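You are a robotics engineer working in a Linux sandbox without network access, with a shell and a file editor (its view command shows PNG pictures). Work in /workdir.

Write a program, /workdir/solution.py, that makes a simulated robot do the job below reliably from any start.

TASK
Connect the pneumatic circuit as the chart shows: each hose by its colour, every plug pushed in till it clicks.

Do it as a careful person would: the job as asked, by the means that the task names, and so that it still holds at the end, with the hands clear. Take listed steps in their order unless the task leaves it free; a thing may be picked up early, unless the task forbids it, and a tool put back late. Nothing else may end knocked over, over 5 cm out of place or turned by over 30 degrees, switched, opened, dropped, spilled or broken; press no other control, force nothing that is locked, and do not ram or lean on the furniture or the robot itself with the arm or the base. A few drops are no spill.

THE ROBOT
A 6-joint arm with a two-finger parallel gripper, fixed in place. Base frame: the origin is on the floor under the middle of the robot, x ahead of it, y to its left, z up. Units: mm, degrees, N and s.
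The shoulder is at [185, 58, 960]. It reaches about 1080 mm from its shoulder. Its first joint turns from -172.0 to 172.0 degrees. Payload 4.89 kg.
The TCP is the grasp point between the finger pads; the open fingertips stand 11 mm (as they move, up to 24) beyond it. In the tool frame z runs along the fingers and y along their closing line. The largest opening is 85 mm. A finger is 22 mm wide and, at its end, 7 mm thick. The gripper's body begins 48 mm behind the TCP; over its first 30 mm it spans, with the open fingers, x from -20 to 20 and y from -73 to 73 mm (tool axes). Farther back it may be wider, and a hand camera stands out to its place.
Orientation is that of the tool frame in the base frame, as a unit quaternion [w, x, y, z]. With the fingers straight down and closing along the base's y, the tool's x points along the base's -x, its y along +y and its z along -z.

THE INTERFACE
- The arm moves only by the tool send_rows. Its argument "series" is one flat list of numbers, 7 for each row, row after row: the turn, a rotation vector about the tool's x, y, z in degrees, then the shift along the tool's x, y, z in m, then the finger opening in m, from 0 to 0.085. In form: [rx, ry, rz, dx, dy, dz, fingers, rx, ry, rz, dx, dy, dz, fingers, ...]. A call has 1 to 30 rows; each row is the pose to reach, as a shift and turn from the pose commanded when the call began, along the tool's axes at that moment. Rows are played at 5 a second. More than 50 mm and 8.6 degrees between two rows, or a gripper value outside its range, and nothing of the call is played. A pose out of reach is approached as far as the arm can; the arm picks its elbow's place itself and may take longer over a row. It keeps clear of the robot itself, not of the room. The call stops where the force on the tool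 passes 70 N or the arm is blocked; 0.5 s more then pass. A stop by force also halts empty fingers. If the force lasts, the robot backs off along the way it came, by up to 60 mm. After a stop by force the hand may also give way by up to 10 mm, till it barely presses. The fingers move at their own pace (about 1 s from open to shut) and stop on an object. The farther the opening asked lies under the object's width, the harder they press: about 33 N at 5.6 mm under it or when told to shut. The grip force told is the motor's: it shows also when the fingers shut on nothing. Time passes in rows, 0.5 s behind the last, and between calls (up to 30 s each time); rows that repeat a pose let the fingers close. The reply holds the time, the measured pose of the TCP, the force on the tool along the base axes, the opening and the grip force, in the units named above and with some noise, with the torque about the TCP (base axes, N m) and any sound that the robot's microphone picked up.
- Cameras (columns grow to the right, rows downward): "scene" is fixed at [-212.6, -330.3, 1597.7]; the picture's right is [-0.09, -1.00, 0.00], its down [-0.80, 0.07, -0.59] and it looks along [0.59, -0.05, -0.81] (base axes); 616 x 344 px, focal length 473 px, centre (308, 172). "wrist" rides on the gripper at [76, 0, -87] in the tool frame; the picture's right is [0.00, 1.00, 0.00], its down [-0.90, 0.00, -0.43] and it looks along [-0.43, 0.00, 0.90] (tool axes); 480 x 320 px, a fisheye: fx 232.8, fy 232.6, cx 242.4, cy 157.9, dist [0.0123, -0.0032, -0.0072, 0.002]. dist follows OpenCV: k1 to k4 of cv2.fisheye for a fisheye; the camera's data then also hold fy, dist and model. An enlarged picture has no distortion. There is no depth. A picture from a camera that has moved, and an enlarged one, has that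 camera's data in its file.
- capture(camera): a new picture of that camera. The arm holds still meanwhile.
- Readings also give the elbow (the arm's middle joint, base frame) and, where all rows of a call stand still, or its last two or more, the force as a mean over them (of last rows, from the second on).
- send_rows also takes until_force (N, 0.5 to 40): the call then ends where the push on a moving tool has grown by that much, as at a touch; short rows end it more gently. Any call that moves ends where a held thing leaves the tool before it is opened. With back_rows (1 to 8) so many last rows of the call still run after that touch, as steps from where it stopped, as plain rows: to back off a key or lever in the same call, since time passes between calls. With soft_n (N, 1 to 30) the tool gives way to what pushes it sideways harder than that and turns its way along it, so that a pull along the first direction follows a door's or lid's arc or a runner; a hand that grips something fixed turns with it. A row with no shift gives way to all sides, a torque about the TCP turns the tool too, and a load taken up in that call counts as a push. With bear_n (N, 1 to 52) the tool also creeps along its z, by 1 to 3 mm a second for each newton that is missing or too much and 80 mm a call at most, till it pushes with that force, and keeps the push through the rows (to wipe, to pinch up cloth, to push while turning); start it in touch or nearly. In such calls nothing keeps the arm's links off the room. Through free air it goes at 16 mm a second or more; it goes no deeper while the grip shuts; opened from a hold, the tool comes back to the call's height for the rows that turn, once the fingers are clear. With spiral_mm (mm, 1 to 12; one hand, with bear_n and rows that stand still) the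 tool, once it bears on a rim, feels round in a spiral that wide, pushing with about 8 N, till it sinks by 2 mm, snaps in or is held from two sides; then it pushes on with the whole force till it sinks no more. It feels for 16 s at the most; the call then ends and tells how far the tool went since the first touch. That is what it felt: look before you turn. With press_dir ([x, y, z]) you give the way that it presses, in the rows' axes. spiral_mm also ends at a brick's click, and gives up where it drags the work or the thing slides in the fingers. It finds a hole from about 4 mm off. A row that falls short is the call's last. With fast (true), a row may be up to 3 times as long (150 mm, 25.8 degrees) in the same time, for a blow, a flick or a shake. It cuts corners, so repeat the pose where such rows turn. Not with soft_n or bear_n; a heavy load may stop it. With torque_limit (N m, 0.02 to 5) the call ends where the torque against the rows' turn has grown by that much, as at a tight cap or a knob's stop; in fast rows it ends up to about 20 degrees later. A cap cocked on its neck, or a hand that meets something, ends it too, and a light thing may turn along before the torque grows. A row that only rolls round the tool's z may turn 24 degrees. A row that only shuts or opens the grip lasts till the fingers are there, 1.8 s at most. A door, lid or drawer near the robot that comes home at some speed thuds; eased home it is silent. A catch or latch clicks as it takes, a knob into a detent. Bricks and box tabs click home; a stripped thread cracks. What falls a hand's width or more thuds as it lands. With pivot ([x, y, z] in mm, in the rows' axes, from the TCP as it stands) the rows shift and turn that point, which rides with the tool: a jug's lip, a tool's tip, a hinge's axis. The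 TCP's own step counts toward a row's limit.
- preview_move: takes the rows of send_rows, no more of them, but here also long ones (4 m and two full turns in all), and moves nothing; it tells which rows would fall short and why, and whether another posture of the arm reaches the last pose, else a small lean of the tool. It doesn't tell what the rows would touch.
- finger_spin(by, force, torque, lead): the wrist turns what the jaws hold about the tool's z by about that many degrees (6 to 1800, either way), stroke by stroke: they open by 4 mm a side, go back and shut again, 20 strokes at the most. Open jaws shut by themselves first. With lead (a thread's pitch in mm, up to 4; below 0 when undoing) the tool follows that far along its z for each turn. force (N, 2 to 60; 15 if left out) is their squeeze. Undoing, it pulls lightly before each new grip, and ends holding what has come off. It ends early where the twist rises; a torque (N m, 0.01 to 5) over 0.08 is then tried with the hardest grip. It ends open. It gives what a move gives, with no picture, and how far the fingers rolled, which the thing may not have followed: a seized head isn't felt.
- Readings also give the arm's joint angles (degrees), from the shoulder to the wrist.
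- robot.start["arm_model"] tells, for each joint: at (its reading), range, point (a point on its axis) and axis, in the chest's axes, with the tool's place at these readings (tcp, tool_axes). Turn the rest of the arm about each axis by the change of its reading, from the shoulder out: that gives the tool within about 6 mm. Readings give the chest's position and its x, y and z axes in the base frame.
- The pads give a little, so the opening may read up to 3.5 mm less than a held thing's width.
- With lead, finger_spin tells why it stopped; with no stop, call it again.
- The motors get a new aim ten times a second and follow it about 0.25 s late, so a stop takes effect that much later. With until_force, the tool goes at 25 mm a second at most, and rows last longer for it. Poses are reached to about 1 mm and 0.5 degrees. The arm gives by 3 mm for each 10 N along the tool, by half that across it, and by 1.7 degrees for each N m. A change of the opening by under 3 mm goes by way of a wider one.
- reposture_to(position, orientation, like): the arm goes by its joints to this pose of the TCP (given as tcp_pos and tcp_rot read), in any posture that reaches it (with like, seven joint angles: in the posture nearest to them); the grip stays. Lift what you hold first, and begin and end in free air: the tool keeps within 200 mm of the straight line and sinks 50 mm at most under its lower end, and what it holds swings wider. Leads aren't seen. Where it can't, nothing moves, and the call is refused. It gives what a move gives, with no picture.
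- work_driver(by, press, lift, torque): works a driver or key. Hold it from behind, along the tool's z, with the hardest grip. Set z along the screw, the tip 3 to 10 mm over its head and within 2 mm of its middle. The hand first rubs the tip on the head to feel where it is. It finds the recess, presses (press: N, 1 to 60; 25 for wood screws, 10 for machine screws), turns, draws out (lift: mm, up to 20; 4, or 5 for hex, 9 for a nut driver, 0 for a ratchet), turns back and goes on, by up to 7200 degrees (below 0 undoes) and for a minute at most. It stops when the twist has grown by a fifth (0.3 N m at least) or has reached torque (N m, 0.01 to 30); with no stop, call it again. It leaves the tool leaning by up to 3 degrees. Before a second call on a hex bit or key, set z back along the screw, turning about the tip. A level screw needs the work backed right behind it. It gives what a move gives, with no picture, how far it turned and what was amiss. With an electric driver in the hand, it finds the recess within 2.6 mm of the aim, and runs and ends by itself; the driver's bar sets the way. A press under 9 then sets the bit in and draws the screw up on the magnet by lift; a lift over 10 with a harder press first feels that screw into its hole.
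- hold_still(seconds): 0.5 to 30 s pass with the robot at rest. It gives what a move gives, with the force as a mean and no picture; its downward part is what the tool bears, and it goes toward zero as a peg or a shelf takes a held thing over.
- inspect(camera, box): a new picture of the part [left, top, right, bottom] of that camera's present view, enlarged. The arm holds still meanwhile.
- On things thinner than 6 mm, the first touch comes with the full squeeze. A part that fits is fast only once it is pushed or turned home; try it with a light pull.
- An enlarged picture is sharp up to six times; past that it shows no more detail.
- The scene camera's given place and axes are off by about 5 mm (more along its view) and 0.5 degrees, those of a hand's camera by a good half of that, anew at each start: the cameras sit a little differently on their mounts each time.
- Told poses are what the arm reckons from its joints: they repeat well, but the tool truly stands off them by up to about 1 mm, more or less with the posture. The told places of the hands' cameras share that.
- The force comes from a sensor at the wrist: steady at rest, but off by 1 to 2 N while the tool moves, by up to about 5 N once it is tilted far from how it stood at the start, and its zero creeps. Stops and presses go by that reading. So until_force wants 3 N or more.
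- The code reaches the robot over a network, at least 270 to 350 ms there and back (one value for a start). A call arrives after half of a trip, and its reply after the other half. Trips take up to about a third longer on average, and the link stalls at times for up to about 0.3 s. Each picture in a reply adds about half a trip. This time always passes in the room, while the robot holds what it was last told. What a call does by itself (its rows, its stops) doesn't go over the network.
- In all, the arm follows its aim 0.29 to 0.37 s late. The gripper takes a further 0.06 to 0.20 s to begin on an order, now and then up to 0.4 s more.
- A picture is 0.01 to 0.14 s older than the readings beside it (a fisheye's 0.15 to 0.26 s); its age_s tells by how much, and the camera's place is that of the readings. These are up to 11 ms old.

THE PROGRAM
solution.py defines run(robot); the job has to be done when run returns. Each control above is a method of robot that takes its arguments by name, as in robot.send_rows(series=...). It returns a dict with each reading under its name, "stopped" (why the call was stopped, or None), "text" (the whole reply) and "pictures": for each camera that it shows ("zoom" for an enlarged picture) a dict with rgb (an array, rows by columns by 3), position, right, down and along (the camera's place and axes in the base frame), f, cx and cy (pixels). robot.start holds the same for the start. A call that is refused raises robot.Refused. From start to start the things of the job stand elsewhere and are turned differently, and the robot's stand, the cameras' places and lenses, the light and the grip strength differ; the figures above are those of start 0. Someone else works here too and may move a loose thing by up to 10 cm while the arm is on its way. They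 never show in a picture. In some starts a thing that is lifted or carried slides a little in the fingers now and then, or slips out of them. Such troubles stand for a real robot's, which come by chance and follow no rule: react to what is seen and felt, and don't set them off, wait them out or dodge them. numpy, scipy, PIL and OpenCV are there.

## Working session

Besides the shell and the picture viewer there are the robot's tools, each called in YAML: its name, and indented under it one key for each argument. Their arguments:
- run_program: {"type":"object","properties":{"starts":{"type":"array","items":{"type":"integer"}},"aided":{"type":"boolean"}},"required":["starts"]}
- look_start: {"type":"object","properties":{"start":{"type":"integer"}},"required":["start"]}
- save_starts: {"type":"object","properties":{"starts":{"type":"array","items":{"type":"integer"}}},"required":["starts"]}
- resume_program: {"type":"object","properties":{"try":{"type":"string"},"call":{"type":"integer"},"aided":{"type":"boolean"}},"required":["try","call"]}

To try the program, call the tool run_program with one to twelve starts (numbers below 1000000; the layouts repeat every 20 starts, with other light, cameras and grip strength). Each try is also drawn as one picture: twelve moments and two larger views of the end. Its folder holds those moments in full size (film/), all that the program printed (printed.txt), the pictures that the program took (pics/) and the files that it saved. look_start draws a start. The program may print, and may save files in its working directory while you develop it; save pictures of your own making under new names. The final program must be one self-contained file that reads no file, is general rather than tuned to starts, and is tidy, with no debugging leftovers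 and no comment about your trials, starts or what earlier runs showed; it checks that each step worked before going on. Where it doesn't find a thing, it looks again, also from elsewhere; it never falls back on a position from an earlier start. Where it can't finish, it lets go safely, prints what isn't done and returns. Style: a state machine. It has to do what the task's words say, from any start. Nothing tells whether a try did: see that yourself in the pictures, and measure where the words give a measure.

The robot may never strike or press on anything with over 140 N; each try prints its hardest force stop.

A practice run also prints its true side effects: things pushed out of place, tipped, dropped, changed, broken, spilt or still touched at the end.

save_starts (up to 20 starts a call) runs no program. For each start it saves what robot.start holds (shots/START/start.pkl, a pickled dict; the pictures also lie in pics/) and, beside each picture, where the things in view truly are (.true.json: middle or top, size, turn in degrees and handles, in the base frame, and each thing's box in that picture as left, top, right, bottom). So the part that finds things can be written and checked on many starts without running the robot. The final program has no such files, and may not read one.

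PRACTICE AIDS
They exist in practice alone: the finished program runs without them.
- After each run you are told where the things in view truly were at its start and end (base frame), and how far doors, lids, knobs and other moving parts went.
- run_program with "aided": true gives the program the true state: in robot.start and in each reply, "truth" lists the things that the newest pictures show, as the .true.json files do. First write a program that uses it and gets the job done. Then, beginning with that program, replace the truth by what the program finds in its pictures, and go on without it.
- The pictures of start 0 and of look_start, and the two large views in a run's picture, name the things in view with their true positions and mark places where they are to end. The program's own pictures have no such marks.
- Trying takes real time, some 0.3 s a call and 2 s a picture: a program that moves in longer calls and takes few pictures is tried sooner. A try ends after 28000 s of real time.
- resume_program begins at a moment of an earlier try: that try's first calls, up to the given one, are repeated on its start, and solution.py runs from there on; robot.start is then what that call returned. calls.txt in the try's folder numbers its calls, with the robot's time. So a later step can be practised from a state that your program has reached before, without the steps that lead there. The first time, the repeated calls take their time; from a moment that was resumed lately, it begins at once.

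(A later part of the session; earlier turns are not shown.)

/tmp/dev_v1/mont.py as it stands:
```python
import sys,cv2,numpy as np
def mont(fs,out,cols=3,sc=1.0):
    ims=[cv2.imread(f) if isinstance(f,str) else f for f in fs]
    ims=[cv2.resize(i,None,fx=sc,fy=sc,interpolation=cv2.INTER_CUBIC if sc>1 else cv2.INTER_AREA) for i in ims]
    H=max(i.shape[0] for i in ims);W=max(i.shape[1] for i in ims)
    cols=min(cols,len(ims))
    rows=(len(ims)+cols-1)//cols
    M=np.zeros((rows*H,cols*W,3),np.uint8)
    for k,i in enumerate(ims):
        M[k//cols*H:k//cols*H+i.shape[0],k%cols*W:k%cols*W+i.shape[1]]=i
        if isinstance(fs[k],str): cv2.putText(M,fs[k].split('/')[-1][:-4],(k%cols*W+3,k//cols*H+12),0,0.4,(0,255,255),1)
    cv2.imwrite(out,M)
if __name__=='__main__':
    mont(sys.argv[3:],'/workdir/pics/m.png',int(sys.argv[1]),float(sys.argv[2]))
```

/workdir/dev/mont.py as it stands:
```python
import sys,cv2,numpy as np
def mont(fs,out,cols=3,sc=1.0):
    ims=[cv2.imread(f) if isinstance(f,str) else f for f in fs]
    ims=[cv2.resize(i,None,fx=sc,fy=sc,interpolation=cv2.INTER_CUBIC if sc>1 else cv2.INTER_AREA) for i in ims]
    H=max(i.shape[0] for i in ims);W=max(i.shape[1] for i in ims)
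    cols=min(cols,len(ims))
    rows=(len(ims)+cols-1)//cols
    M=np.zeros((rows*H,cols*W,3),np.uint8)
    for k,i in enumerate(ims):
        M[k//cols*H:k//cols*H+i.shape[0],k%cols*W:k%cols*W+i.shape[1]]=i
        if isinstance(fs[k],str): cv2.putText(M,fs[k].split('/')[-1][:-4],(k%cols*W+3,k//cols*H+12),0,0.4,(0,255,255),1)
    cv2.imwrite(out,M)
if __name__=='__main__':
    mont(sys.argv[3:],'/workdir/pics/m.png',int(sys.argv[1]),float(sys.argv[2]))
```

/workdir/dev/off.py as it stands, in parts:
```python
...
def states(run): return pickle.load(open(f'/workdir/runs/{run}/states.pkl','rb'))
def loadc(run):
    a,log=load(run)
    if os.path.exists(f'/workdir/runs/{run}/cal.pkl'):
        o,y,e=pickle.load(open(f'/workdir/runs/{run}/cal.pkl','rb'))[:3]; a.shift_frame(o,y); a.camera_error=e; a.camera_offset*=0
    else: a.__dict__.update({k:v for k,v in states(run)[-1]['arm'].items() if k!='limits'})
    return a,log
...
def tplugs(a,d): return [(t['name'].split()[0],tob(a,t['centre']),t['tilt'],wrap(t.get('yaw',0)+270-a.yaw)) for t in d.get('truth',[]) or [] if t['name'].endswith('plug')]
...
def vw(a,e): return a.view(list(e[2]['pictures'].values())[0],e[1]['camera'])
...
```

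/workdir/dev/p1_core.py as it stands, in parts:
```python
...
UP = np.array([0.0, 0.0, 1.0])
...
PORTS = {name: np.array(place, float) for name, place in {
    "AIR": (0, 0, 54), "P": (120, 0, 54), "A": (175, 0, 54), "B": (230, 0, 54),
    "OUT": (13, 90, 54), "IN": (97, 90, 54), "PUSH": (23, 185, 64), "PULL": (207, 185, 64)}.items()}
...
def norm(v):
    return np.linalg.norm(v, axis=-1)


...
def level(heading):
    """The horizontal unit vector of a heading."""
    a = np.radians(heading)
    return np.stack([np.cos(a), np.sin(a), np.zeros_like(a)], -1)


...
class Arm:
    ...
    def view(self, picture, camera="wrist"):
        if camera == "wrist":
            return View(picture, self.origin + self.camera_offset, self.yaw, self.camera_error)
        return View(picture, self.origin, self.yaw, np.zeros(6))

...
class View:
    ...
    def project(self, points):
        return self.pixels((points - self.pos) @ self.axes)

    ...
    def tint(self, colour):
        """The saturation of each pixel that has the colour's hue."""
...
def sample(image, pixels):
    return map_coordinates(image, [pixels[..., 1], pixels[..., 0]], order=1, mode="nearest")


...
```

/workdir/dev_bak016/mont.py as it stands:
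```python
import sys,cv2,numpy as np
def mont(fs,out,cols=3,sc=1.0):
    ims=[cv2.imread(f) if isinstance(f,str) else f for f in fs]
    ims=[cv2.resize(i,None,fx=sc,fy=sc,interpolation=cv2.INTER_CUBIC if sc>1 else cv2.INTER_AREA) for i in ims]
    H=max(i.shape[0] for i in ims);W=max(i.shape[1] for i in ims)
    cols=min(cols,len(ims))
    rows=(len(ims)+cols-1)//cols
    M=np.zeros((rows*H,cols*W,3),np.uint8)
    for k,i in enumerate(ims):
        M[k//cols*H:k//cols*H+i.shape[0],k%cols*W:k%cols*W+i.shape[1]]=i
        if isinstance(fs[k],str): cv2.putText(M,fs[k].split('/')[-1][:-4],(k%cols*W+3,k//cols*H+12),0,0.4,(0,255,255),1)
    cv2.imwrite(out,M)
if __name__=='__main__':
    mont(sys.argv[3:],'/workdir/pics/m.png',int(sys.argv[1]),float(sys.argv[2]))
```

```bash
cd /workdir/dev && cat p3_room.py p4_plan.py
```

```text
# ---------------------------------------------------------------- room

def hand_balls(jaws):
    """The hand as balls (x, y, z, radius) in the tool frame; the fingertips come first."""
    tips = [(x, 3.5, z, 3.5) for x in (-8, 0, 8) for z in (21, 14, 7)]
    finger = [(0, 9, 12, 7), (0, 10, -1, 10), (0, 11, -16, 11), (0, 14, -35, 18), (0, 15, -58, 21)]
    balls = [(x, side * (jaws / 2 + y), z, r) for x, y, z, r in tips + finger for side in (-1, 1)]
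    body = [(0, 0, -72, 26), (0, 0, -102, 40), (0, 0, -130, 40), (-44, 0, -106, 20), (-44, 0, -124, 20)]
    camera = [(80, 0, -94, 21), (66, 0, -114, 14), (50, 0, -126, 14)]
    return np.array(balls + body + camera, float)


FINGERTIPS, FINGERS = 18, 24  # so many of the first balls


class Room:
    """What is known of the things on the bench, and how near the arm comes to them."""

    def __init__(self, arm):
        self.arm = arm
        self.chart = None
        self.hoses = {colour: np.empty((0, 3)) for colour in COLOURS}
        self.plugs = []
        self.seated = {}

    def chart_distance(self, points):
        if self.chart is None:
            return box_distance(points, np.array([-240, 250, 0]), np.array([430, 500, 265]))
        local = (points - self.chart[:3]) @ turn(self.chart[3] * UP)
        return np.maximum(box_distance(local, *CHART_BOX), local @ np.cross([1, 0, 0], CHART_SLOPE))

    def distance(self, points):
        """From the table, the board, the wall, the chart and the rest that must not be touched."""
        near = np.minimum(points[..., 2], np.minimum(points[..., 0] - WALL, self.chart_distance(points) - 8))
        for low, high in [*BOXES, *CLUTTER]:
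            near = np.minimum(near, box_distance(points, low, high))
        for port in self.seated:
            near = np.minimum(near, Plug.seated_in(port).distance(points))
        return near

    def balls(self, pos, axes, jaws):
        """Middles and radii of the balls that make up hand, wrist and forearm, for many poses."""
        hand = hand_balls(jaws)
        middles, radii = [pos[..., None, :] + hand[:, :3] @ np.swapaxes(axes, -1, -2)], [hand[:, 3]]
        _, links = self.arm.solve(pos, axes)
        for name, count in (("wrist 3", 3), ("wrist 2", 3), ("wrist 1", 3), ("forearm", 7)):
            start, end, radius = links[name]
            middles.append(np.linspace(start, end, count, axis=-2))
            radii.append(np.full(count, radius))
        return np.nan_to_num(np.concatenate(middles, -2), nan=-1000.0), np.concatenate(radii)

    def gaps(self, pos, axes, jaws):
        middles, radii = self.balls(pos, axes, jaws)
        return self.distance(middles) - radii

    def allows(self, pos, axes, jaws, gap=5.0):
        return (self.gaps(pos, axes, jaws).min(-1) > gap) & (self.arm.ease(pos, axes) > 0)

    def update(self, views, target):
        """Replaces what is known of the hoses by what the views show, as far as they all reach."""
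        def covers(points):
            return np.all([view.contains(view.project(points), 20 * view.scale(target)) for view in views], 0)

        def wanted(points):
            behind = points + np.multiply.outer(np.arange(0, 101, 10), unit(points - views[0].pos))
            return covers(points) & (self.chart_distance(behind).min(0) > 5)

        self.plugs = [plug for plug in self.plugs if not covers(plug.centre)]
        for colour in COLOURS:
            points, plugs = find_hose(views, colour, target)
            old = self.hoses[colour]
            self.hoses[colour] = np.vstack([old[~covers(old)], points[wanted(points)]])
            self.plugs += [plug for plug in plugs if wanted(plug.centre)]
        seated = [Plug.seated_in(port) for port in self.seated]
        self.plugs = [plug for plug in distinct(self.plugs) if all(other.distance(plug.centre) > 5 for other in seated)]
        for colour, points in self.hoses.items():
            for plug in self.plugs + seated:
                points = points[plug.distance(points) > (7 if colour == "black" else 2)]
            self.hoses[colour] = points
        shadows = cKDTree(self.hose_cloud(but="black")).query(self.hoses["black"])[0] < 8
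        self.hoses["black"] = self.hoses["black"][~shadows]

    def forget(self, colour):
        self.plugs = [plug for plug in self.plugs if plug.colour != colour]
        self.hoses[colour] = np.empty((0, 3))

    def hose_cloud(self, but=None):
        """Points on all hoses and loose plugs but those of one colour."""
        return np.vstack([points for colour, points in self.hoses.items() if colour != but]
                         + [plug.at(np.arange(-20, 21, 5.0)) for plug in self.plugs if plug.colour != but])

    def brushes(self, pos, axes, jaws, cloud):
        """0 to 1 for each of the arm's balls: how far it runs into the hoses of the cloud."""
        middles, radii = self.balls(pos, axes, jaws)
        return ramp(cKDTree(cloud).query(middles, distance_upper_bound=60)[0] - radii, 3, -3)

    def way(self, poses, **manner):
        """Rows that lead through the poses, by way of the air over the board if the straight way is not clear."""
        arm = self.arm
        (here, now), (there, then) = arm.aim, poses[0]
        halfway = attitude((arm.angles(here, now)[0] + arm.angles(there, then)[0]) / 2)
        detours = [(min(here[2], there[2]), [])]
        for height in (200.0, TRAVEL_HEIGHT, 400.0):
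            start, end, hub = (at_least(p, height) for p in (here, there, HUB))
            detours += [(height, [(start, now), *between, (end, then)])
                        for between in ([], [(hub, halfway)], [(hub, now), (hub, then)])]
        gap = min(15.0, *(self.gaps(*pose, arm.jaws).min() - 2 for pose in [arm.aim, *poses]))
        ease = min(0.0, arm.ease(here, now) - 1)
        ways = []
        for height, detour in detours:
            rows = arm.route(detour + poses, **manner)
            if self.gaps(*rows, arm.jaws).min() > gap and arm.ease(*rows).min() > ease:
                low = height < TRAVEL_HEIGHT - 10 and norm((there - here)[:2]) > 180
                ways.append((self.brushes(*rows, arm.jaws, self.hose_cloud()).sum() + 0.1 * len(rows[0]) + 5 * low, rows))
        if not ways:
            raise Setback("there is no clear way")
        return min(ways, key=lambda way: way[0])[1]

    def viewpoints(self, target, distance, twist=0.0):
        """Three poses from which the camera looks down on the target, as steeply as the arm allows."""
        spread = 0.21 * distance * level(twist + np.array([15.0, 135.0, 255.0]))
        for share in np.linspace(0, 1, 21):
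            middle = (1 - share) * (target + distance * UP) + share * (HUB + 110 * UP + 100 * level(FRONT))
            poses = [viewpoint(target, eye, FRONT) for eye in middle + spread]
            if all(self.allows(*pose, 85.0, 25.0) for pose in poses):
                return poses
        raise Setback("the camera cannot get there")


# ---------------------------------------------------------------- planning

HEEL, TOE = np.array([-11.0, 0.0, 24.0]), np.array([11.0, 0.0, 24.0])  # the pads' corners in the tool frame
SLANT_COSTS = {45: 0.0, 52: 0.6, 38: 0.6, 30: 2.0}
RELEASE_JAWS = 24.0
ROOT = (PLUG_FACE - PLUG_TAIL) * UP  # from a port to where the hose leaves its plug
HANGING_DROP = 292.0  # from the tip of a plug held upright down to the tip of the one that hangs from it
HANGING_CLEAR = 135.0  # height at which a hanging plug passes over the board and its plugs
LAYING_RUN = 65.0  # straight stretch laid behind a plug's middle, which gives it its direction
LAYING_REACH = 175.0  # from the end of that stretch to the hose's other end
LAYING_ANCHORS = np.array([(x, y, 0) for x in (-215, -150, 410, 490) for y in (-50, 240)], float)


@dataclass
class Grasp:
    plug: Plug
    held: Plug  # the same plug in the tool frame
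    axes: np.ndarray
    jaws: float
    cost: float
    leash: float = 0.85 * HOSE_LENGTH  # how far the hand may go from the hose's other end

    @property
    def pos(self):
        return self.plug.centre - self.axes @ self.held.centre


@dataclass
class Plan:
    grasp: Grasp
    port: str
    partner: str  # the port for the hose's other plug
    heading: float  # the side of the port that the hand is on
    spot: Plug  # where the hose's other plug is to be laid, or None if that is seated
    cost: float
    legs: list = None  # lists of poses; the arm rests after each list


def held_at(slant):
    """A plug in the tool frame, gripped by fingers that slant toward its tip; the tip stands out."""
    cos, sin = np.cos(np.radians(slant)), np.sin(np.radians(slant))
    axis, down = np.array([cos, 0, sin]), np.array([-sin, 0, cos])
    return Plug(HEEL + (22 * cos - 8.0) * axis - 6.3 * down, axis)


def upright(held, tip, heading):
    """The tool pose that has the held plug's tip at a place and pointing down."""
    axes = attitude(heading, -np.degrees(np.arctan2(held.axis[0], held.axis[2])))
    return tip - axes @ held.at(PLUG_TIP), axes


def approach(pos, axes, height):
    """The place so far above a grasp on the way down; over the last stretch the thing stays between the fingers."""
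    square = unit(UP - axes[..., 1] * axes[..., 2:, 1])
    return pos + min(height, 25) * square + max(height - 25, 0) * UP


def segment_distance(points, start, end):
    """Level distance of points from stretches."""
    along, offset = (end - start)[..., :2], (points - start)[..., :2]
    share = np.clip((offset * along).sum(-1) / (norm(along) ** 2 + 1e-9), 0, 1)
    return norm(offset - share[..., None] * along)


def descent_costs(room, pos, axes, jaws, cloud, plug):
    """The cost of coming down to each pose and closing there, for what is in the way besides the plug."""
    descent = np.array([approach(pos, axes, height) for height in (0, 8, 20, 45, 90, 160)])
    gaps = room.gaps(descent, axes, jaws).min(0)
    tips, hand = gaps[:, :FINGERTIPS].min(1), gaps[:, FINGERTIPS:].min(1)
    cost = 3 * ramp(tips, 0.5, -1.5) + ramp(gaps[:, FINGERS:].min(1), 10, 2)
    middles, radii = room.balls(pos, axes, jaws)
    for other in room.plugs:
        if other is not plug:
            cost += 8 * ramp((other.distance(middles) - radii).min(1), 1, -3)
    brushes = np.maximum(room.brushes(descent[:3], axes, jaws, cloud).max(0), room.brushes(pos, axes, 10, cloud))
    cost += 5 * brushes[:, :FINGERTIPS].max(1) + 0.2 * brushes[:, FINGERTIPS:].sum(1)
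    return np.where((tips > -1.5) & (hand > 2) & (room.arm.ease(descent, axes).min(0) > 0), cost, np.inf)


def grasps_for(room, plug):
    """The best grasp of a plug for each slant that has one."""
    own = room.hoses[plug.colour]
    cloud = np.vstack([room.hose_cloud(but=plug.colour), own[segment_distance(own, plug.at(25), plug.at(-50)) > 8]])
    rise = 90 - angle_between(plug.axis, UP)
    rolls = np.array([0, -10, 10, -25, 25, -45, 45] + [-90, 90, -135, 135, 180] * int(rise < -50), float)
    found = []
    for slant, slant_cost in SLANT_COSTS.items():
        held = held_at(slant)
        axes = turn(np.outer(rolls, plug.axis)) @ attitude(heading_of(plug.axis), slant + rise)
        options = []
        for jaws, jaws_cost in ((25.0, 0.0), (19.0, 0.7)):
            costs = descent_costs(room, plug.centre - axes @ held.centre, axes, jaws, cloud, plug)
            costs += slant_cost + jaws_cost + np.minimum(np.abs(rolls) / 15, 2)
            options += [Grasp(plug, held, axes[k], jaws, costs[k]) for k in np.flatnonzero(costs < np.inf)]
        found += sorted(options, key=lambda grasp: grasp.cost)[:1]
    return found


def along_hose(points, start):
    """How far each point is from the start along the hose; stretches that are not seen count threefold."""
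    steps, first = norm(points[:, None] - points), norm(points - start)
    return first.min() + dijkstra(np.maximum(steps, 3 * steps - 40), indices=first.argmin())


def loose_end(points, anchor):
    """The end of what is seen of a hose, away from the port that it is plugged into, if any."""
    start = points[norm(points[:, None] - points).sum(0).argmin()] if anchor is None else anchor + 2 * ROOT
    along = along_hose(points, start)
    return points[np.where(along < HOSE_LENGTH + 40, along, -along).argmax()]


def pinch_for(room, colour, end, anchor, shunned):
    """The best grasp of a hose itself, a little way from its loose end and off the shunned places, or None."""
    own, cloud = room.hoses[colour], room.hose_cloud()
    if len(own) == 0:
        return None
    to_end = along_hose(own, end)
    leashes = 0.85 * (HOSE_LENGTH - to_end)
    if anchor is not None:
        leashes = np.maximum(np.minimum(leashes, 0.75 * along_hose(own, anchor + ROOT)), norm(own - anchor - ROOT))
    options = []
    for k in np.flatnonzero((to_end > 25) & (to_end < HOSE_LENGTH))[::3]:
        near = own[norm(own - own[k]) < 14]
        middle = near.mean(0)
        _, spread, directions = np.linalg.svd((near - middle) * [1, 1, 0])
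        if len(near) < 8 or spread[1] > 0.3 * spread[0] or middle[2] < ground_height(middle) - 4:
            continue
        onward = directions[0] * np.sign(directions[0] @ (near[to_end[norm(own - own[k]) < 14].argmin()] - middle))
        plug = Plug(middle + (min(to_end[k], 100) - PLUG_TAIL) * onward, onward, colour)
        axes = attitude(heading_of(onward) + np.array([0.0, 180.0]))
        pos = at_least(middle - 12 * UP, ground_height(middle) + 1) + TOE[2] * UP
        others = cloud[segment_distance(cloud, middle - 30 * onward, middle + 30 * onward) > 5]
        costs = descent_costs(room, np.array([pos, pos]), axes, 19.0, others, None)
        costs += abs(to_end[k] - 45) / 25 + 6 * sum(norm(place - pos) < 25 for place in shunned)
        costs += 2 * ramp(np.abs(room.arm.solve(pos, axes)[0][:, 5]), 70, 150)
        options += [Grasp(plug, plug.held_by(pos, way), way, 19.0, cost, leashes[k])
                    for way, cost in zip(axes, costs) if cost < np.inf]
    return min(options, key=lambda grasp: grasp.cost, default=None)


def heading_costs(room, held, port, headings, cloud):
    """The cost of plugging in with the hand on each of these sides of the port."""
    pos, axes = upright(held, PORTS[port] - (PLUG_TIP - PLUG_FACE) * UP, headings)
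    stops = np.array([pos, pos + 40 * UP, pos + 80 * UP, pos + 120 * UP, pos - 35 * axes[..., 2]])
    gap = room.gaps(stops, axes, RELEASE_JAWS)[..., FINGERS:].min((0, 2))
    ease = room.arm.ease(stops, axes).min(0)
    brushes = room.brushes(stops, axes, RELEASE_JAWS, cloud).max(0).sum(1)
    return np.where((gap > 4) & (ease > 0), 0.7 * brushes + ramp(gap, 12, 4) + 2 * ramp(ease, 15, 0), np.inf)


def table_space(room, points):
    """How far points on the table are from its edges and from the things on it."""
    x, y, _ = points.T
    edges = [x - TABLE_LEFT, y - TABLE_FRONT, TABLE_BACK - y, room.chart_distance(points)]
    boxes = [box_distance(points[:, :2], low[:2], high[:2]) for low, high in [BOXES[0], *CLUTTER]]
    return np.min(edges + boxes, 0)


def laying_spots(room, colour, anchor, open_ports):
    """Clear places on the table for a plug on a hose that runs to the anchor, with their costs, the best first."""
    x, y, heading = (a.ravel() for a in np.meshgrid(np.arange(-260, 540, 15.0), np.arange(-60, 300, 15.0),
                                                    np.arange(-180, 180, 15.0)))
    centres, axes = np.column_stack([x, y, 0 * x + PLUG_RADIUS]), level(heading)
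    bends = centres - LAYING_RUN * axes
    onward = (anchor - bends) * [1, 1, 0]
    space = table_space(room, centres)
    cost = np.abs(norm(onward) - LAYING_REACH) / 25 + (angle_between(onward, -axes) / 35) ** 2 + 5 * ramp(space, 115, 30)
    keep = (space > 40) & (norm(onward) < LAYING_REACH + 45) & (cost < 9)
    centres, axes, bends, heading, cost = (a[keep] for a in (centres, axes, bends, heading, cost))
    cloud = room.hose_cloud(but=colour)
    cost += 5 * ramp(cKDTree(cloud[:, :2]).query(centres[:, :2])[0], 70, 10) + 3 * ramp(room.chart_distance(centres), 200, 90)
    cost += 2 * ramp(segment_distance(cloud[cloud[:, 2] > 40][::5, None], bends, anchor).min(0, initial=99), 35, 10)
    for port in open_ports:
        cost += 4 * ramp(segment_distance(PORTS[port], bends, anchor), 55, 15)
    for stray in (-25, 0, 25):
        tool = attitude(heading + stray, 42.0)
        pos = centres - tool @ held_at(42).centre
        cost += 2.0 * ((room.gaps(pos, tool, 25.0)[:, FINGERS:].min(1) < 3) | (room.arm.ease(pos, tool) < 0))
    return [(Plug(centres[k], axes[k]), cost[k]) for k in np.argsort(cost)[:25]]


def hanging_legs(room, plan, ceiling):
    """Ways to carry a hose by one plug over all arches up to the ceiling, lay its other plug and go on to the port."""
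    grasp, spot, port = plan.grasp, plan.spot, PORTS[plan.port]
    cloud = room.hose_cloud(but=grasp.plug.colour)
    touch = spot.at(PLUG_TIP) * [1, 1, 0] + 30 * level(plan.heading) + HANGING_DROP * UP
    bend = touch - (LAYING_RUN + PLUG_TIP) * (spot.axis + UP)
    over = at_least(port + 75 * UP, min(cloud[segment_distance(cloud, bend, port) < 45, 2].max(initial=0) + 20, 200))
    laying = [touch + 30 * (spot.axis + UP), bend, over, port + 40 * UP]
    for share in (0.0, 0.2, 0.4):
        track = np.linspace((1 - share) * grasp.plug.at(-70) + share * HUB, laying[0], 7)
        arches = np.array([cloud[norm((cloud - knot)[:, :2]) < 100, 2].max(initial=0) for knot in track])
        arches = np.minimum(np.maximum.accumulate(arches), np.maximum.accumulate(arches[::-1])[::-1])
        track[:, 2] = HANGING_DROP + np.clip(arches + 25, HANGING_CLEAR, ceiling)
        yield [[upright(grasp.held, tip, plan.heading) for tip in leg] for leg in (track[:1], track[1:], laying)]


def looping_legs(room, plan):
    """Ways to take a hose's second plug to its port, with the loop kept off the open ports; the best first."""
    grasp, port = plan.grasp, PORTS[plan.port]
    middle, span = (port + PORTS[plan.partner]) / 2, port - PORTS[plan.partner]
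    others = [PORTS[other] for other in PORTS if other != plan.port and other not in room.seated]
    side = min((sign * unit(np.cross(span, UP)) for sign in (1, -1)),
               key=lambda side: sum(norm(other - middle - 65 * side) < 85 for other in others)
               - 0.1 * side @ unit(grasp.plug.centre - middle))
    for share in (1.0, 0.6, 0.2):
        beside = port + share * np.sqrt(max(180 ** 2 - span @ span, 100 ** 2)) * side - 0.25 * span
        yield [[upright(grasp.held, tip, plan.heading)
                for tip in (beside + 130 * UP, beside + 90 * UP, port + 90 * UP, port + 40 * UP)]]


def plans_for(room, plug, ports):
    """Ways to bring a loose plug into one of the two ports of its hose, the best first, still without their legs."""
    headings = np.arange(-180, 180, 15.0)
    grasps = grasps_for(room, plug)
    plans = []
    for port, partner in itertools.permutations(ports):
        if port in room.seated or not grasps:
            continue
        if partner in room.seated:
            inside = 6 * ramp(np.abs(wrap(headings - heading_of(PORTS[partner] - PORTS[port]))), 85, 35)
            ends = [(None, plug.centre, inside)]
        else:
            others = [other for other in PORTS if other != port and other not in room.seated]
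            ends = [(spot, spot.at(-LAYING_RUN), cost) for spot, cost in laying_spots(room, plug.colour, PORTS[port], others)]
        for grasp in grasps:
            wrists = room.arm.solve(*upright(grasp.held, PORTS[port], headings))[0][:, 5]
            costs = heading_costs(room, grasp.held, port, headings, room.hose_cloud(but=plug.colour)) + grasp.cost
            costs += np.nan_to_num(np.abs(wrists - room.arm.solve(grasp.pos, grasp.axes)[0][5])) / 150
            for spot, trail, cost in ends:
                total = costs + cost + 3 * ramp(np.abs(wrap(headings - heading_of(trail - PORTS[port]))), 110, 30)
                plans += [Plan(grasp, port, partner, headings[k], spot, total[k]) for k in np.flatnonzero(total < np.inf)]
    return sorted(plans, key=lambda plan: plan.cost)


def plan_for(room, plug, ports):
    """The best of the plans for a plug that the arm can carry out, or None."""
    for ceiling, plan in itertools.product((260.0, 200.0, HANGING_CLEAR), plans_for(room, plug, ports)[:300]):
        lifted = plan.grasp.pos + 110 * UP, plan.grasp.axes
        for legs in hanging_legs(room, plan, ceiling) if plan.spot else looping_legs(room, plan):
            if room.allows(*room.arm.route(sum(legs, []), start=lifted), 14.0, 15.0).all():
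                plan.legs = [[lifted], *legs]
                return plan
    return None


def setting_legs(room, grasp, spot, origin, anchored):
    """Legs that take the held end of a hose to a little above a spot; its other end is, or is laid, at the origin."""
    axes = turn((heading_of(spot.axis) - heading_of(grasp.plug.axis)) * UP) @ grasp.axes
    pos = spot.centre - axes @ grasp.held.centre
    pos = at_least(pos, ground_height(pos) + 28) + 28 * UP
    hanging = at_least((pos + spot.centre) / 2, norm(grasp.held.centre) + 50)
    places = [at_least(hanging, 220), hanging, pos]
    if anchored:
        offsets = np.array([at_least(room.arm.pos, 250), *places]) - origin - ROOT
        places = origin + ROOT + offsets * np.minimum(1, grasp.leash / norm(offsets))[:, None]
    else:
        height = HOSE_LENGTH + HANGING_CLEAR
        places = [at_least(room.arm.pos, height), origin + height * UP, origin + HANGING_DROP * UP, *places]
    return [[(places[0], room.arm.aim[1])]] + [[(place, axes)] for place in places[1:]]


def putting_down(room, grasp, anchor):
    """A clear place for the held end of a hose, or else the place it came from, and the legs that lead there."""
    arm, options = room.arm, []
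    for origin in LAYING_ANCHORS if anchor is None else [anchor]:
        for spot, cost in laying_spots(room, grasp.plug.colour, origin, []) + [(grasp.plug, 50 + norm(grasp.pos - origin))]:
            legs = setting_legs(room, grasp, spot, origin, anchor is not None)
            winding = 0.0 if anchor is None else abs(arm.angles(*legs[-1][0])[0] - arm.angles(grasp.pos, grasp.axes)[0])
            options.append((cost + norm(spot.centre - arm.pos) / 150 + (winding / 70) ** 2, spot.centre, legs))
    for _, place, legs in sorted(options, key=lambda option: option[0]):
        if room.allows(*arm.route(sum(legs, [])), 14.0, 5.0).all():
            return place, legs
    raise Setback("there is no clear place for the hose")
```

```bash
cd /workdir/dev && cat p5_job.py hooks.py; cat t34.py
```

```text
# ---------------------------------------------------------------- the job

BOARD_MIDDLE = np.array([115.0, 90.0, 54.0])
CALIBRATION_EYES = np.array([(115, -20, 440), (-100, 0, 300), (115, -170, 290), (330, 0, 300), (115, -10, 260)], float)
CHART_EYES = np.array([(100, -20, 400), (200, 0, 380), (0, 0, 380), (100, -60, 320), (100, 60, 460)], float)
SIDE_ZONES = np.array([(-165, 55, 0), (440, 55, 0)], float)
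SEARCH_ZONES = np.array([*SIDE_ZONES, (125, 75, 40), (-165, 270, 0), (130, 250, 0), (440, 270, 0),
                         (-120, -100, 0), (130, -100, 0), (380, -100, 0), (640, 80, 30)], float)
PROBES = [(0, 0), (2, 0), (-2, 0), (0, 2), (0, -2), (4, 0), (-4, 0), (2.5, 2), (-2.5, 2), (2.5, -2), (-2.5, -2)]
HOVER = 11.0  # height of a held plug's tip over its port while they are lined up
SEATING_FORCE = 12.5  # N; more than the seal's friction behind the click
TRIES_PER_HOSE, TRIES = 12, 30


class Job:
    """The state machine: each state is a method that returns the next one."""

    def __init__(self, robot):
        self.arm = Arm(robot)
        self.room = Room(self.arm)
        self.circuit = None  # the two ports of each colour
        self.colour = None  # of the hose in work
        self.place = BOARD_MIDDLE  # where its loose plug was last known to be
        self.plan = None
        self.grasp = None  # while something is lifted
        self.setbacks = Counter()  # by colour
        self.misses = 0  # grasps in a row that took no plug
        self.pinched = []  # places where the fingers have closed on a hose, or tried to
        self.idle = 0.0  # what the upward force reads without a load

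    def go(self, *poses, jaws=None, **manner):
        self.arm.play(*self.room.way(list(poses), **manner), jaws)

    def look(self, target, distance, radius):
        """Looks at a place from three sides and notes the hoses and plugs there."""
        views = []
        for pose in self.room.viewpoints(target, distance, twist=40.0 * self.setbacks[self.colour]):
            self.go(pose, jaws=85.0)
            views.append(self.arm.zoom(target, radius))
        self.room.update(views, target)
        return views

    def free_ports(self, colour):
        return [port for port in self.circuit[colour] if port not in self.room.seated]

    def anchor(self):
        """The place of the port that the hose in work is already plugged into, or None."""
        return next((PORTS[port] for port in self.circuit[self.colour] if port in self.room.seated), None)

    def loose_plugs(self):
        anchor = self.anchor()
        plugs = [plug for plug in self.room.plugs if plug.colour == self.colour
                 and (anchor is None or norm(plug.centre - anchor) < HOSE_LENGTH + 30)]
        return plugs[:len(self.free_ports(self.colour))]

    def best_plan(self, plugs):
        plans = [plan_for(self.room, plug, self.circuit[self.colour]) for plug in plugs]
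        return min(filter(None, plans), key=lambda plan: plan.cost - 5 * plan.grasp.plug.score, default=None)

    def pinch_near(self, end):
        return pinch_for(self.room, self.colour, end, self.anchor(), self.pinched)

    def come_over(self, grasp):
        self.go(*((approach(grasp.pos, grasp.axes, height), grasp.axes) for height in (160, 25)), jaws=grasp.jaws)
        self.arm.aim = self.arm.pos, self.arm.axes

    def lower(self, goal):
        """Goes down to the goal, or to just short of whatever the hand meets first."""
        arm = self.arm
        near = goal + 4 * unit(arm.pos - goal)
        if arm.slide(near, pace=5.0, until_force=7.0) or arm.slide(goal, pace=1.0, until_force=6.0):
            log("   touch", arm.pos - goal, arm.force)
            arm.slide(arm.pos + 0.8 * UP, rest=1)

    def let_go(self, retreat):
        """Opens the fingers, draws them back so far and rises."""
        arm = self.arm
        self.grasp = None
        arm.slide(arm.aim[0], jaws=max(arm.jaws, RELEASE_JAWS))
        arm.aim = arm.pos, arm.axes
        back = arm.pos - retreat * arm.axes[:, 2]
        poses = [(place, arm.axes) for place in (back, back + 80 * UP, at_least(back + 80 * UP, TRAVEL_HEIGHT))]
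        poses = [pose for pose in poses if self.room.gaps(*pose, arm.jaws).min() > 0 and arm.ease(*pose) > -5]
        if poses and arm.pos[2] < TRAVEL_HEIGHT:
            arm.play(*arm.route(poses, pace=15.0))

    def set_down(self):
        """Lowers whatever the fingers hold to what is under it, and lets go."""
        arm = self.arm
        ground = np.r_[arm.aim[0][:2], ground_height(arm.pos) + 31]
        if arm.jaws == 0 and arm.opening > 1 and arm.pos[2] > ground[2] + 10:
            self.lower(ground)
        self.let_go(0)

    def push(self, force, depth, seating=SEATING_FORCE):
        """Pushes down in small steps till the force is felt or the tool has sunk so far; less once it has clicked."""
        arm = self.arm
        for _ in range(15):
            if arm.force[2] - self.idle > (min(force, seating) if arm.clicked else force) or arm.pos[2] < depth:
                break
            arm.slide(arm.aim[0] - 2.5 * UP, pace=1.3, rest=2)
            log("  push", arm.pos[2] - depth, arm.force[2] - self.idle, arm.clicked)

    def ease_off(self):
        self.arm.slide(self.arm.pos - UP, pace=4.0)

    # The states.

    def find_board(self):
        """Finds the board in either camera, raising and turning the hand to see more if need be."""
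        arm = self.arm
        start, heading = arm.aim[0], attitude_angles(arm.aim[1])[0]
        aside = unit(np.cross(UP, start - arm.shoulder))
        glances = [(start + 70 * UP + shift * aside, attitude(heading + swing, -15.0))
                   for shift, swing in ((0, 0), (80, 90), (80, 180), (-80, -90), (-80, 0))]
        for glance in [None] + [glance for glance in glances if arm.ease(*glance) > 0]:
            if glance:
                arm.play(*arm.route([glance]), until_force=12.0)
            for camera in ("wrist", "scene"):
                view = arm.capture(camera)
                closer = (arm.enlarge(camera, *hint) for hint in board_hints(view))
                for pose in map(board_pose, itertools.chain([view], closer)):
                    if pose is not None:
                        arm.shift_frame(pose[:3], pose[3])
                        return self.calibrate
        raise Setback("the board is not in view")

    def calibrate(self):
        """Measures the board's place and the camera's mounting from several sides."""
        self.arm.camera_error = np.zeros(6)
        views = []
        for eye in CALIBRATION_EYES:
            pose = viewpoint(BOARD_MIDDLE, eye, heading_of(eye - BOARD_MIDDLE))
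            if self.room.allows(*pose, 85.0, 15.0):
                self.go(pose)
                views.append(self.arm.zoom(BOARD_MIDDLE - [0, 20, 0], 170))
        pose, self.arm.camera_error, count = fit_board(views)
        self.arm.shift_frame(pose[:3], pose[3])
        log("calibrate", count, self.arm.origin, self.arm.yaw, self.arm.camera_error)
        return self.study_chart

    def study_chart(self):
        for eye in CHART_EYES:
            self.go(viewpoint(CHART_PLACE, eye, FRONT), jaws=85.0)
            pose, circuit = read_chart(self.arm.zoom(CHART_PLACE, 270))
            log("chart", pose, circuit and len(circuit))
            if circuit:
                self.room.chart, self.circuit = pose, circuit
                return self.survey
        raise Setback("the chart cannot be read")

    def survey(self):
        for zone in SIDE_ZONES:
            self.look(zone, 440, 215)
        return self.choose

    def choose(self):
        """Takes up the next hose; one that is begun comes first, one that keeps failing last."""
        colours = [colour for colour in COLOURS if self.free_ports(colour) and self.setbacks[colour] < TRIES_PER_HOSE]
        if not colours or sum(self.setbacks.values()) >= TRIES:
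            return self.finish
        self.colour = min(colours, key=lambda colour: (self.setbacks[colour] // 5, len(self.free_ports(colour))))
        plugs = self.loose_plugs()
        if not plugs:
            return self.search
        plan = self.best_plan(plugs) if len(plugs) > 1 else None
        self.place = (plan.grasp.plug if plan else plugs[0]).centre
        return self.examine

    def search(self):
        """Looks over the bench, from the last known place outward, till a plug of the hose shows."""
        anchor = self.anchor()
        for zone in sorted(SEARCH_ZONES, key=lambda zone: norm((zone - self.place)[:2])):
            if anchor is None or norm(zone - anchor) < HOSE_LENGTH + 100:
                self.look(zone, 420, 205)
                if self.loose_plugs():
                    return self.choose
        return self.pinch_hose

    def examine(self):
        """Looks closely at the plug and plans its way into a port."""
        among_hoses = any(norm(PORTS[port] - self.place) < 130 for port in self.room.seated)
        self.look(self.place, 350 if among_hoses else 280, 100)
        plugs = [plug for plug in self.loose_plugs() if norm((plug.centre - self.place)[:2]) < 75]
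        if not plugs:
            raise Setback(f"no {self.colour} plug lies where it was expected")
        self.plan = self.best_plan(plugs)
        if self.plan is None or self.misses >= 2:
            return self.pinch_hose
        grasp = self.plan.grasp
        pinch = self.pinch_near(grasp.plug.at(PLUG_TAIL)) if grasp.cost > 7 else None
        return self.pinch_hose if pinch and pinch.cost < grasp.cost else self.pick_up

    def pick_up(self):
        arm, grasp = self.arm, self.plan.grasp
        plug = grasp.plug
        self.misses += 1
        self.come_over(grasp)
        view = arm.zoom(plug.centre, 45)
        likeness = view.likeness(self.colour, view.scale(plug.centre))
        seen = fit_plug([view], [likeness], self.colour, plug.centre, plug.axis)
        log("   pregrasp", seen.score, (seen.centre - plug.centre) @ np.array([plug.axis, grasp.axes[:, 1], UP]).T, angle_between(seen.axis, plug.axis))
        if seen.score > 0.6 * plug.score:
            plug.centre = view.on_level(view.project(seen.centre), plug.centre[2])
        elif sample(likeness, view.project(plug.at(np.arange(-10, 11.0)))).mean() < 0.3:
            raise Setback(f"the {self.colour} plug is no longer where it was")
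        self.lower(grasp.pos)
        arm.slide(arm.aim[0], rest=1, jaws=0.0)
        log("   closed", arm.opening, arm.reply["grip_force"], arm.force, arm.pos - grasp.pos)
        if abs(arm.opening - 2 * PLUG_RADIUS) > 1.5:
            raise Setback(f"the fingers did not close on the {self.colour} plug")
        self.grasp, self.misses = grasp, 0
        self.room.forget(self.colour)
        return self.carry

    def carry(self):
        arm = self.arm
        for leg in self.plan.legs:
            arm.play(*arm.route(leg, pace=36.0, blend=STEADY))
            log("  leg", arm.pos, arm.force, arm.opening)
            if arm.opening < 2 * PLUG_RADIUS - 2:
                raise Setback(f"the {self.colour} plug has slipped")
        return self.line_up

    def line_up(self):
        """Sees how the plug sits in the fingers and sets it upright over the port's ring."""
        arm, plan, grasp = self.arm, self.plan, self.grasp
        port, fits, ring = PORTS[plan.port], [], None
        for height in (HOVER, HOVER + 20, HOVER + 45):
            arm.settle(*upright(grasp.held, port + height * UP, plan.heading))
            guess = grasp.held.carried(arm.pos, arm.axes)
            view = arm.zoom(guess.at(5), 38)
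            fits.append(fit_held(view, guess, arm.axes[:, 1]).held_by(arm.pos, arm.axes))
            ring = ring_offset(view, plan.port, plan.heading) if height == HOVER else ring
            log("   held", fits[-1].score, arm.axes @ (fits[-1].at(PLUG_TIP) - grasp.held.at(PLUG_TIP)) @ np.array([level(plan.heading), level(plan.heading + 90), UP]).T, angle_between(fits[-1].axis, grasp.held.axis), "ring", ring)
            if fits[-1].score > 0.62:
                break
        held = max(fits, key=lambda fit: fit.score)
        if held.score < 0.54:
            raise Setback(f"the {self.colour} plug does not sit right in the fingers")
        held.centre[1] = 0.0 if ring is None else held.centre[1] + ring[1]
        if angle_between(held.axis, grasp.held.axis) < 5:
            held = Plug(held.at(PLUG_TIP) - PLUG_TIP * grasp.held.axis, grasp.held.axis)
        else:
            swings = np.arange(-90, 91, 15.0)
            costs = heading_costs(self.room, held, plan.port, plan.heading + swings, self.room.hose_cloud())
            if costs.min() == np.inf:
                raise Setback(f"the {self.colour} plug has turned in the fingers")
            plan.heading += swings[np.argmin(costs + np.abs(swings) / 30)]
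            self.go(*(upright(held, port + height * UP, plan.heading) for height in (80, 30)), pace=20.0)
        grasp.held = held
        arm.settle(*upright(held, port + 3 * UP, plan.heading))
        return self.plug_in

    def plug_in(self):
        """Feels for the hole with the plug's tip and pushes it in, past the click and home."""
        arm, plan = self.arm, self.plan
        flush = PORTS[plan.port] - arm.axes @ self.grasp.held.at(PLUG_TIP)
        self.idle, arm.clicked = arm.force[2], False
        for probe in PROBES:
            above = flush + probe @ level(plan.heading + np.array([0.0, 90.0])) + 3 * UP
            if any(probe):
                arm.slide(above, pace=4.0)
            arm.slide(above - 8 * UP, pace=2.0, rest=2)
            self.push(6.5, flush[2] - 2.3)
            log("   probe", probe, flush[2] - arm.pos[2], arm.force[2] - self.idle)
            if arm.pos[2] < flush[2] - 2.3 or arm.clicked:
                self.push(18.0, flush[2] - 12)
                self.ease_off()
                return self.withdraw if arm.clicked else self.press_home
            arm.slide(above, pace=4.0)
        raise Setback(f"the {self.colour} plug does not enter {plan.port}")

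    def press_home(self):
        """Grips a plug that stands part way in from above by its ferrule, and pushes squarely on its shoulder."""
        arm, plan, plug = self.arm, self.plan, self.grasp.plug
        self.grasp = None
        arm.slide(arm.aim[0], jaws=RELEASE_JAWS)
        arm.aim = arm.pos, arm.axes
        neck, axes = PORTS[plan.port] + (31 + TOE[2]) * UP, attitude(plan.heading)
        arm.play(*arm.route([(neck, axes)], pace=5.0))
        arm.settle(neck, axes)
        arm.slide(arm.aim[0], rest=2)
        self.idle = arm.force[2]
        arm.slide(arm.aim[0], rest=2, jaws=0.0)
        log("   neck", arm.opening, arm.force)
        self.grasp = Grasp(plug, Plug.seated_in(plan.port).held_by(neck, axes), axes, RELEASE_JAWS, 0.0)
        for force in (24.0, 34.0):
            self.push(force, neck[2] - 10, seating=15.0)
            if not arm.clicked:
                circle = np.vstack([arm.aim[0] + 2 * level(np.arange(0, 361, 45.0)), [arm.aim[0]] * 3])
                arm.play(circle, np.tile(arm.aim[1], (len(circle), 1, 1)))
                log("!! wiggle", arm.pos[2] - neck[2], arm.force, arm.clicked)
        self.ease_off()
        if not arm.clicked:
            raise Setback(f"the {self.colour} plug did not click into {plan.port}")
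        return self.withdraw

    def withdraw(self):
        self.let_go(35)
        self.room.seated[self.plan.port] = self.colour
        if self.plan.spot is None:
            return self.check_board
        self.place = self.plan.spot.centre
        self.look(self.place, 380, 180)
        return self.choose

    def check_board(self):
        """Sees that the plugs are still in, how the hoses stand, and where the chart is now."""
        room = self.room
        views = self.look(BOARD_MIDDLE, 470, 230)
        for port in [port for port in room.seated if looks_empty(views, port)]:
            log("!! empty again", port)
            self.setbacks[room.seated.pop(port)] += 1
        if len(room.seated) < len(PORTS):
            self.go(viewpoint(CHART_PLACE, CHART_EYES[-1], FRONT))
            pose, circuit = read_chart(self.arm.zoom(CHART_PLACE, 270))
            log("chart", pose, circuit == self.circuit)
            room.chart = pose if circuit == self.circuit else room.chart
        return self.choose

    def pinch_hose(self):
        """Takes a hose whose plug is hidden or hemmed in by the hose itself."""
        arm, room = self.arm, self.room
        self.setbacks[self.colour] += 1
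        self.misses = 0
        plugs, points = self.loose_plugs(), room.hoses[self.colour]
        if not plugs and len(points) == 0:
            raise Setback(f"the {self.colour} hose is nowhere in view")
        plug = min(plugs, key=lambda plug: norm(plug.centre - self.place), default=None)
        end = plug.at(PLUG_TAIL) if plug else loose_end(points, self.anchor())
        grasp = self.pinch_near(end)
        if grasp:
            self.look(grasp.pos - TOE[2] * UP, 330, 100)
            grasp = self.pinch_near(end)
        if grasp is None:
            raise Setback(f"the {self.colour} hose offers no hold")
        self.pinched.append(grasp.pos)
        self.come_over(grasp)
        self.lower(grasp.pos - 1.5 * UP)
        arm.slide(arm.aim[0], rest=1, jaws=0.0)
        log("!! pinch", end, grasp.pos, grasp.cost, arm.opening)
        if not 1 < arm.opening < 6:
            raise Setback(f"the fingers did not close on the {self.colour} hose")
        self.grasp = grasp
        room.forget(self.colour)
        return self.put_down

    def put_down(self):
        """Lays what the fingers hold out on a clear part of the table."""
        arm, grasp = self.arm, self.grasp
        self.grasp = None
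        arm.slide(arm.aim[0] + 35 * UP, pace=5.0)
        self.place, legs = putting_down(self.room, grasp, self.anchor())
        log("!! put down", self.place, [leg[-1][0] for leg in legs])
        for leg in legs:
            if arm.play(*arm.route(leg, pace=20.0), until_force=7.0):
                log("!! taut", arm.pos, arm.force)
        self.set_down()
        self.look(self.place, 420, 205)
        return self.choose

    def recover(self):
        """Frees the hand after a setback and looks again."""
        arm = self.arm
        if self.circuit is None:
            return self.find_board if self.setbacks[None] < 3 else None
        if self.grasp and arm.opening > 1:
            return self.put_down
        self.place = np.r_[arm.pos[:2], 20.0]
        self.set_down()
        self.look(self.place, 440, 215)
        return self.choose

    def finish(self):
        self.go((HUB + 110 * UP, attitude(FRONT)), jaws=85.0)


def run(robot):
    job = Job(robot)
    state = job.find_board
    while state and sum(job.setbacks.values()) < TRIES + 5:
        try:
            trace(job, state)
            state = state()
        except (Setback, robot.Refused) as setback:
            print("Setback:", setback)
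            log("!! setback", setback)
            job.setbacks[job.colour] += 1
            state = job.recover
    missing = [port for port in PORTS if port not in job.room.seated]
    print(f"Not done: no plug is in {', '.join(missing)}." if missing else "All eight plugs have clicked in.")


# ---- development hooks
import pickle as _pk, time as _time, traceback as _tb, base64 as _b64
np.set_printoptions(precision=1,suppress=True,linewidth=200)
_LOG=[]; _ST=[]; _RESUME=None; _MAX=999
def log(*a):
    _LOG.append('%d '%len(_REC.log)+' '.join('%.2f'%x if isinstance(x,(float,np.floating)) else str(x) for x in a))
def _pack(o):
    if isinstance(o,(Plug,Grasp,Plan)): return {'__c':type(o).__name__,**{k:_pack(v) for k,v in o.__dict__.items()}}
    if isinstance(o,Counter): return Counter(o)
    if isinstance(o,dict): return {k:_pack(v) for k,v in o.items() if k not in('arm','room','robot','reply')}
    if isinstance(o,(list,tuple)): return type(o)(_pack(v) for v in o)
    return o.copy() if isinstance(o,np.ndarray) else o
def _unpack(o):
    if isinstance(o,Counter): return o
    if isinstance(o,dict):
        d={k:_unpack(v) for k,v in o.items()}
        if d.get('__c')=='Plan': d.setdefault('partner',None)
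        return globals()[d.pop('__c')](**d) if '__c' in d else d
    return type(o)(_unpack(v) for v in o) if isinstance(o,(list,tuple)) else o
def _restore(job,s):
    job.__dict__.update(_unpack(s['job'])); job.room.__dict__.update(_unpack(s['room'])); job.arm.__dict__.update({k:v for k,v in _unpack(s['arm']).items() if k!='limits'})
def trace(job,state):
    a=job.arm; n=state.__name__
    if len(_ST)>=_MAX: raise KeyError('enough')
    if n=='pick_up':
        p=job.plan; g=p.grasp
        log('PLAN t=%d'%a.reply['time'],g.plug.colour,g.plug.centre,'hd %.0f rise %.0f sc %.2f slant %.0f jaws %.0f gcost %.1f'%(heading_of(g.plug.axis),90-angle_between(g.plug.axis,UP),g.plug.score,90-angle_between(g.held.axis,UP),g.jaws,g.cost),'->',p.port,'h %.0f cost %.1f'%(p.heading,p.cost),*(['spot',p.spot.centre[:2],'%.0f'%heading_of(p.spot.axis)] if p.spot else []))
    if n in('search','press_home'): log('!!',n)
    _ST.append(dict(i=len(_REC.log),state=n,job=_pack(job.__dict__),room=_pack(job.room.__dict__),arm=_pack(a.__dict__)))
class _Rec:
    def __init__(s, robot):
        s._r=robot; s.start=robot.start; s.Refused=robot.Refused; s.log=[]
    def __getattr__(s,n):
        f=getattr(s._r,n)
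        def g(**kw):
            d=f(**kw); s.log.append((n,kw,d))
            if d.get('heard') and 'snap' not in str(d['heard']): log('!! heard',d['heard'])
            return d
        return g
_run=run
def run(robot):
    global _REC
    _REC=r=_Rec(robot)
    if _RESUME:
        s,r.start,reply=_pk.loads(_b64.b64decode(_RESUME))
        def find_board(job):
            _restore(job,s); job.arm.reply=reply
            return getattr(job,s['state'])
        Job.find_board=find_board
    try: _run(r)
    except Exception:
        log('!! CRASH',_tb.format_exc()); print('CRASH')
    finally:
        open('log.txt','w').write('\n'.join(_LOG)+'\n')
        open('log.pkl','wb').write(_pk.dumps((r.start,r.log)))
        _pk.dump(_ST,open('states.pkl','wb'))
exec(open('off.py').read())
Rr={}
for run in sorted(glob.glob('../runs/016_*')+glob.glob('../runs/020_*')):
    run=run[8:]; a,lg=loadc(run); S=states(run)
    for s,n in zip(S,S[1:]):
        if s['state']!='check_board': continue
        I=[k for k in range(s['i'],n['i']) if lg[k][0]=='inspect'][:3]; vs=[vw(a,lg[k]) for k in I]
        if len(vs)<3: continue
        T=sum([tplugs(a,lg[k][2]) for k in I],[])
        for port in PORTS:
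            c=[t[0] for t in T if norm(t[1]-PORTS[port]-11*UP)<5]
            circles = PORTS[port] + np.array([6.2, 2.5])[:, None, None] * level(np.arange(0, 360, 20.0))
            x=np.array([(sample(view.tint("blue"), view.project(circles)) > 0.3).mean(1) for view in vs])
            Rr.setdefault('empty' if not c else 'blue' if c[0]=='blue' else 'other',[]).append((np.median(x[:,0]-x[:,1]),*np.median(x,0)))
for k,v in Rr.items():
    v=np.array(sorted(v)); print(k,len(v)); print((v[:8] if k=='empty' else v[-8:]).round(2).tolist())
```

```bash
cd /workdir/dev && cat > t35.py <<'EOF'
exec(open('off.py').read())
Rr={}
for run in sorted(glob.glob('../runs/016_*')+glob.glob('../runs/020_*')):
    run=run[8:]; a,lg=loadc(run); S=states(run)
    for s,n in zip(S,S[1:]):
        if s['state']!='check_board': continue
        I=[k for k in range(s['i'],n['i']) if lg[k][0]=='inspect'][:3]; vs=[vw(a,lg[k]) for k in I]
        if len(vs)<3: continue
        T=sum([tplugs(a,lg[k][2]) for k in I],[])
        for port in PORTS:
            c=[t[0] for t in T if norm(t[1]-PORTS[port]-11*UP)<5]
            circles = PORTS[port] + np.array([6.2, 2.5,1.5,0.7])[:, None, None] * level(np.arange(0, 360, 20.0))
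            x=np.array([(sample(view.tint("blue"), view.project(circles)) > 0.3).mean(1) for view in vs])
            Rr.setdefault('empty' if not c else 'blue' if c[0]=='blue' else 'other',[]).append(np.median(x,0))
for k,v in Rr.items():
    v=np.array(v); print(k,len(v))
    for j in range(4): print('  ',j,np.sort(v[:,j])[:6].round(2).tolist(),np.sort(v[:,j])[-6:].round(2).tolist())
EOF
python3 t35.py
```

```text
empty 276
   0 [0.89, 0.94, 0.94, 0.94, 0.94, 0.94] [1.0, 1.0, 1.0, 1.0, 1.0, 1.0]
   1 [0.0, 0.0, 0.0, 0.0, 0.0, 0.0] [0.5, 0.56, 0.56, 0.56, 0.61, 0.83]
   2 [0.0, 0.0, 0.0, 0.0, 0.0, 0.0] [0.0, 0.28, 0.28, 0.39, 0.56, 1.0]
   3 [0.0, 0.0, 0.0, 0.0, 0.0, 0.0] [0.0, 0.0, 0.0, 0.0, 0.78, 1.0]
other 344
   0 [0.0, 0.0, 0.0, 0.0, 0.0, 0.0] [0.56, 0.56, 0.56, 0.61, 0.72, 0.78]
   1 [0.0, 0.0, 0.0, 0.0, 0.0, 0.0] [0.17, 0.28, 0.5, 0.5, 0.72, 0.94]
   2 [0.0, 0.0, 0.0, 0.0, 0.0, 0.0] [0.0, 0.06, 0.56, 0.61, 1.0, 1.0]
   3 [0.0, 0.0, 0.0, 0.0, 0.0, 0.0] [0.0, 0.0, 0.56, 0.72, 1.0, 1.0]
blue 84
   0 [0.61, 0.89, 0.89, 0.89, 0.89, 0.89] [1.0, 1.0, 1.0, 1.0, 1.0, 1.0]
   1 [0.72, 0.83, 1.0, 1.0, 1.0, 1.0] [1.0, 1.0, 1.0, 1.0, 1.0, 1.0]
   2 [0.39, 1.0, 1.0, 1.0, 1.0, 1.0] [1.0, 1.0, 1.0, 1.0, 1.0, 1.0]
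   3 [0.28, 1.0, 1.0, 1.0, 1.0, 1.0] [1.0, 1.0, 1.0, 1.0, 1.0, 1.0]
```

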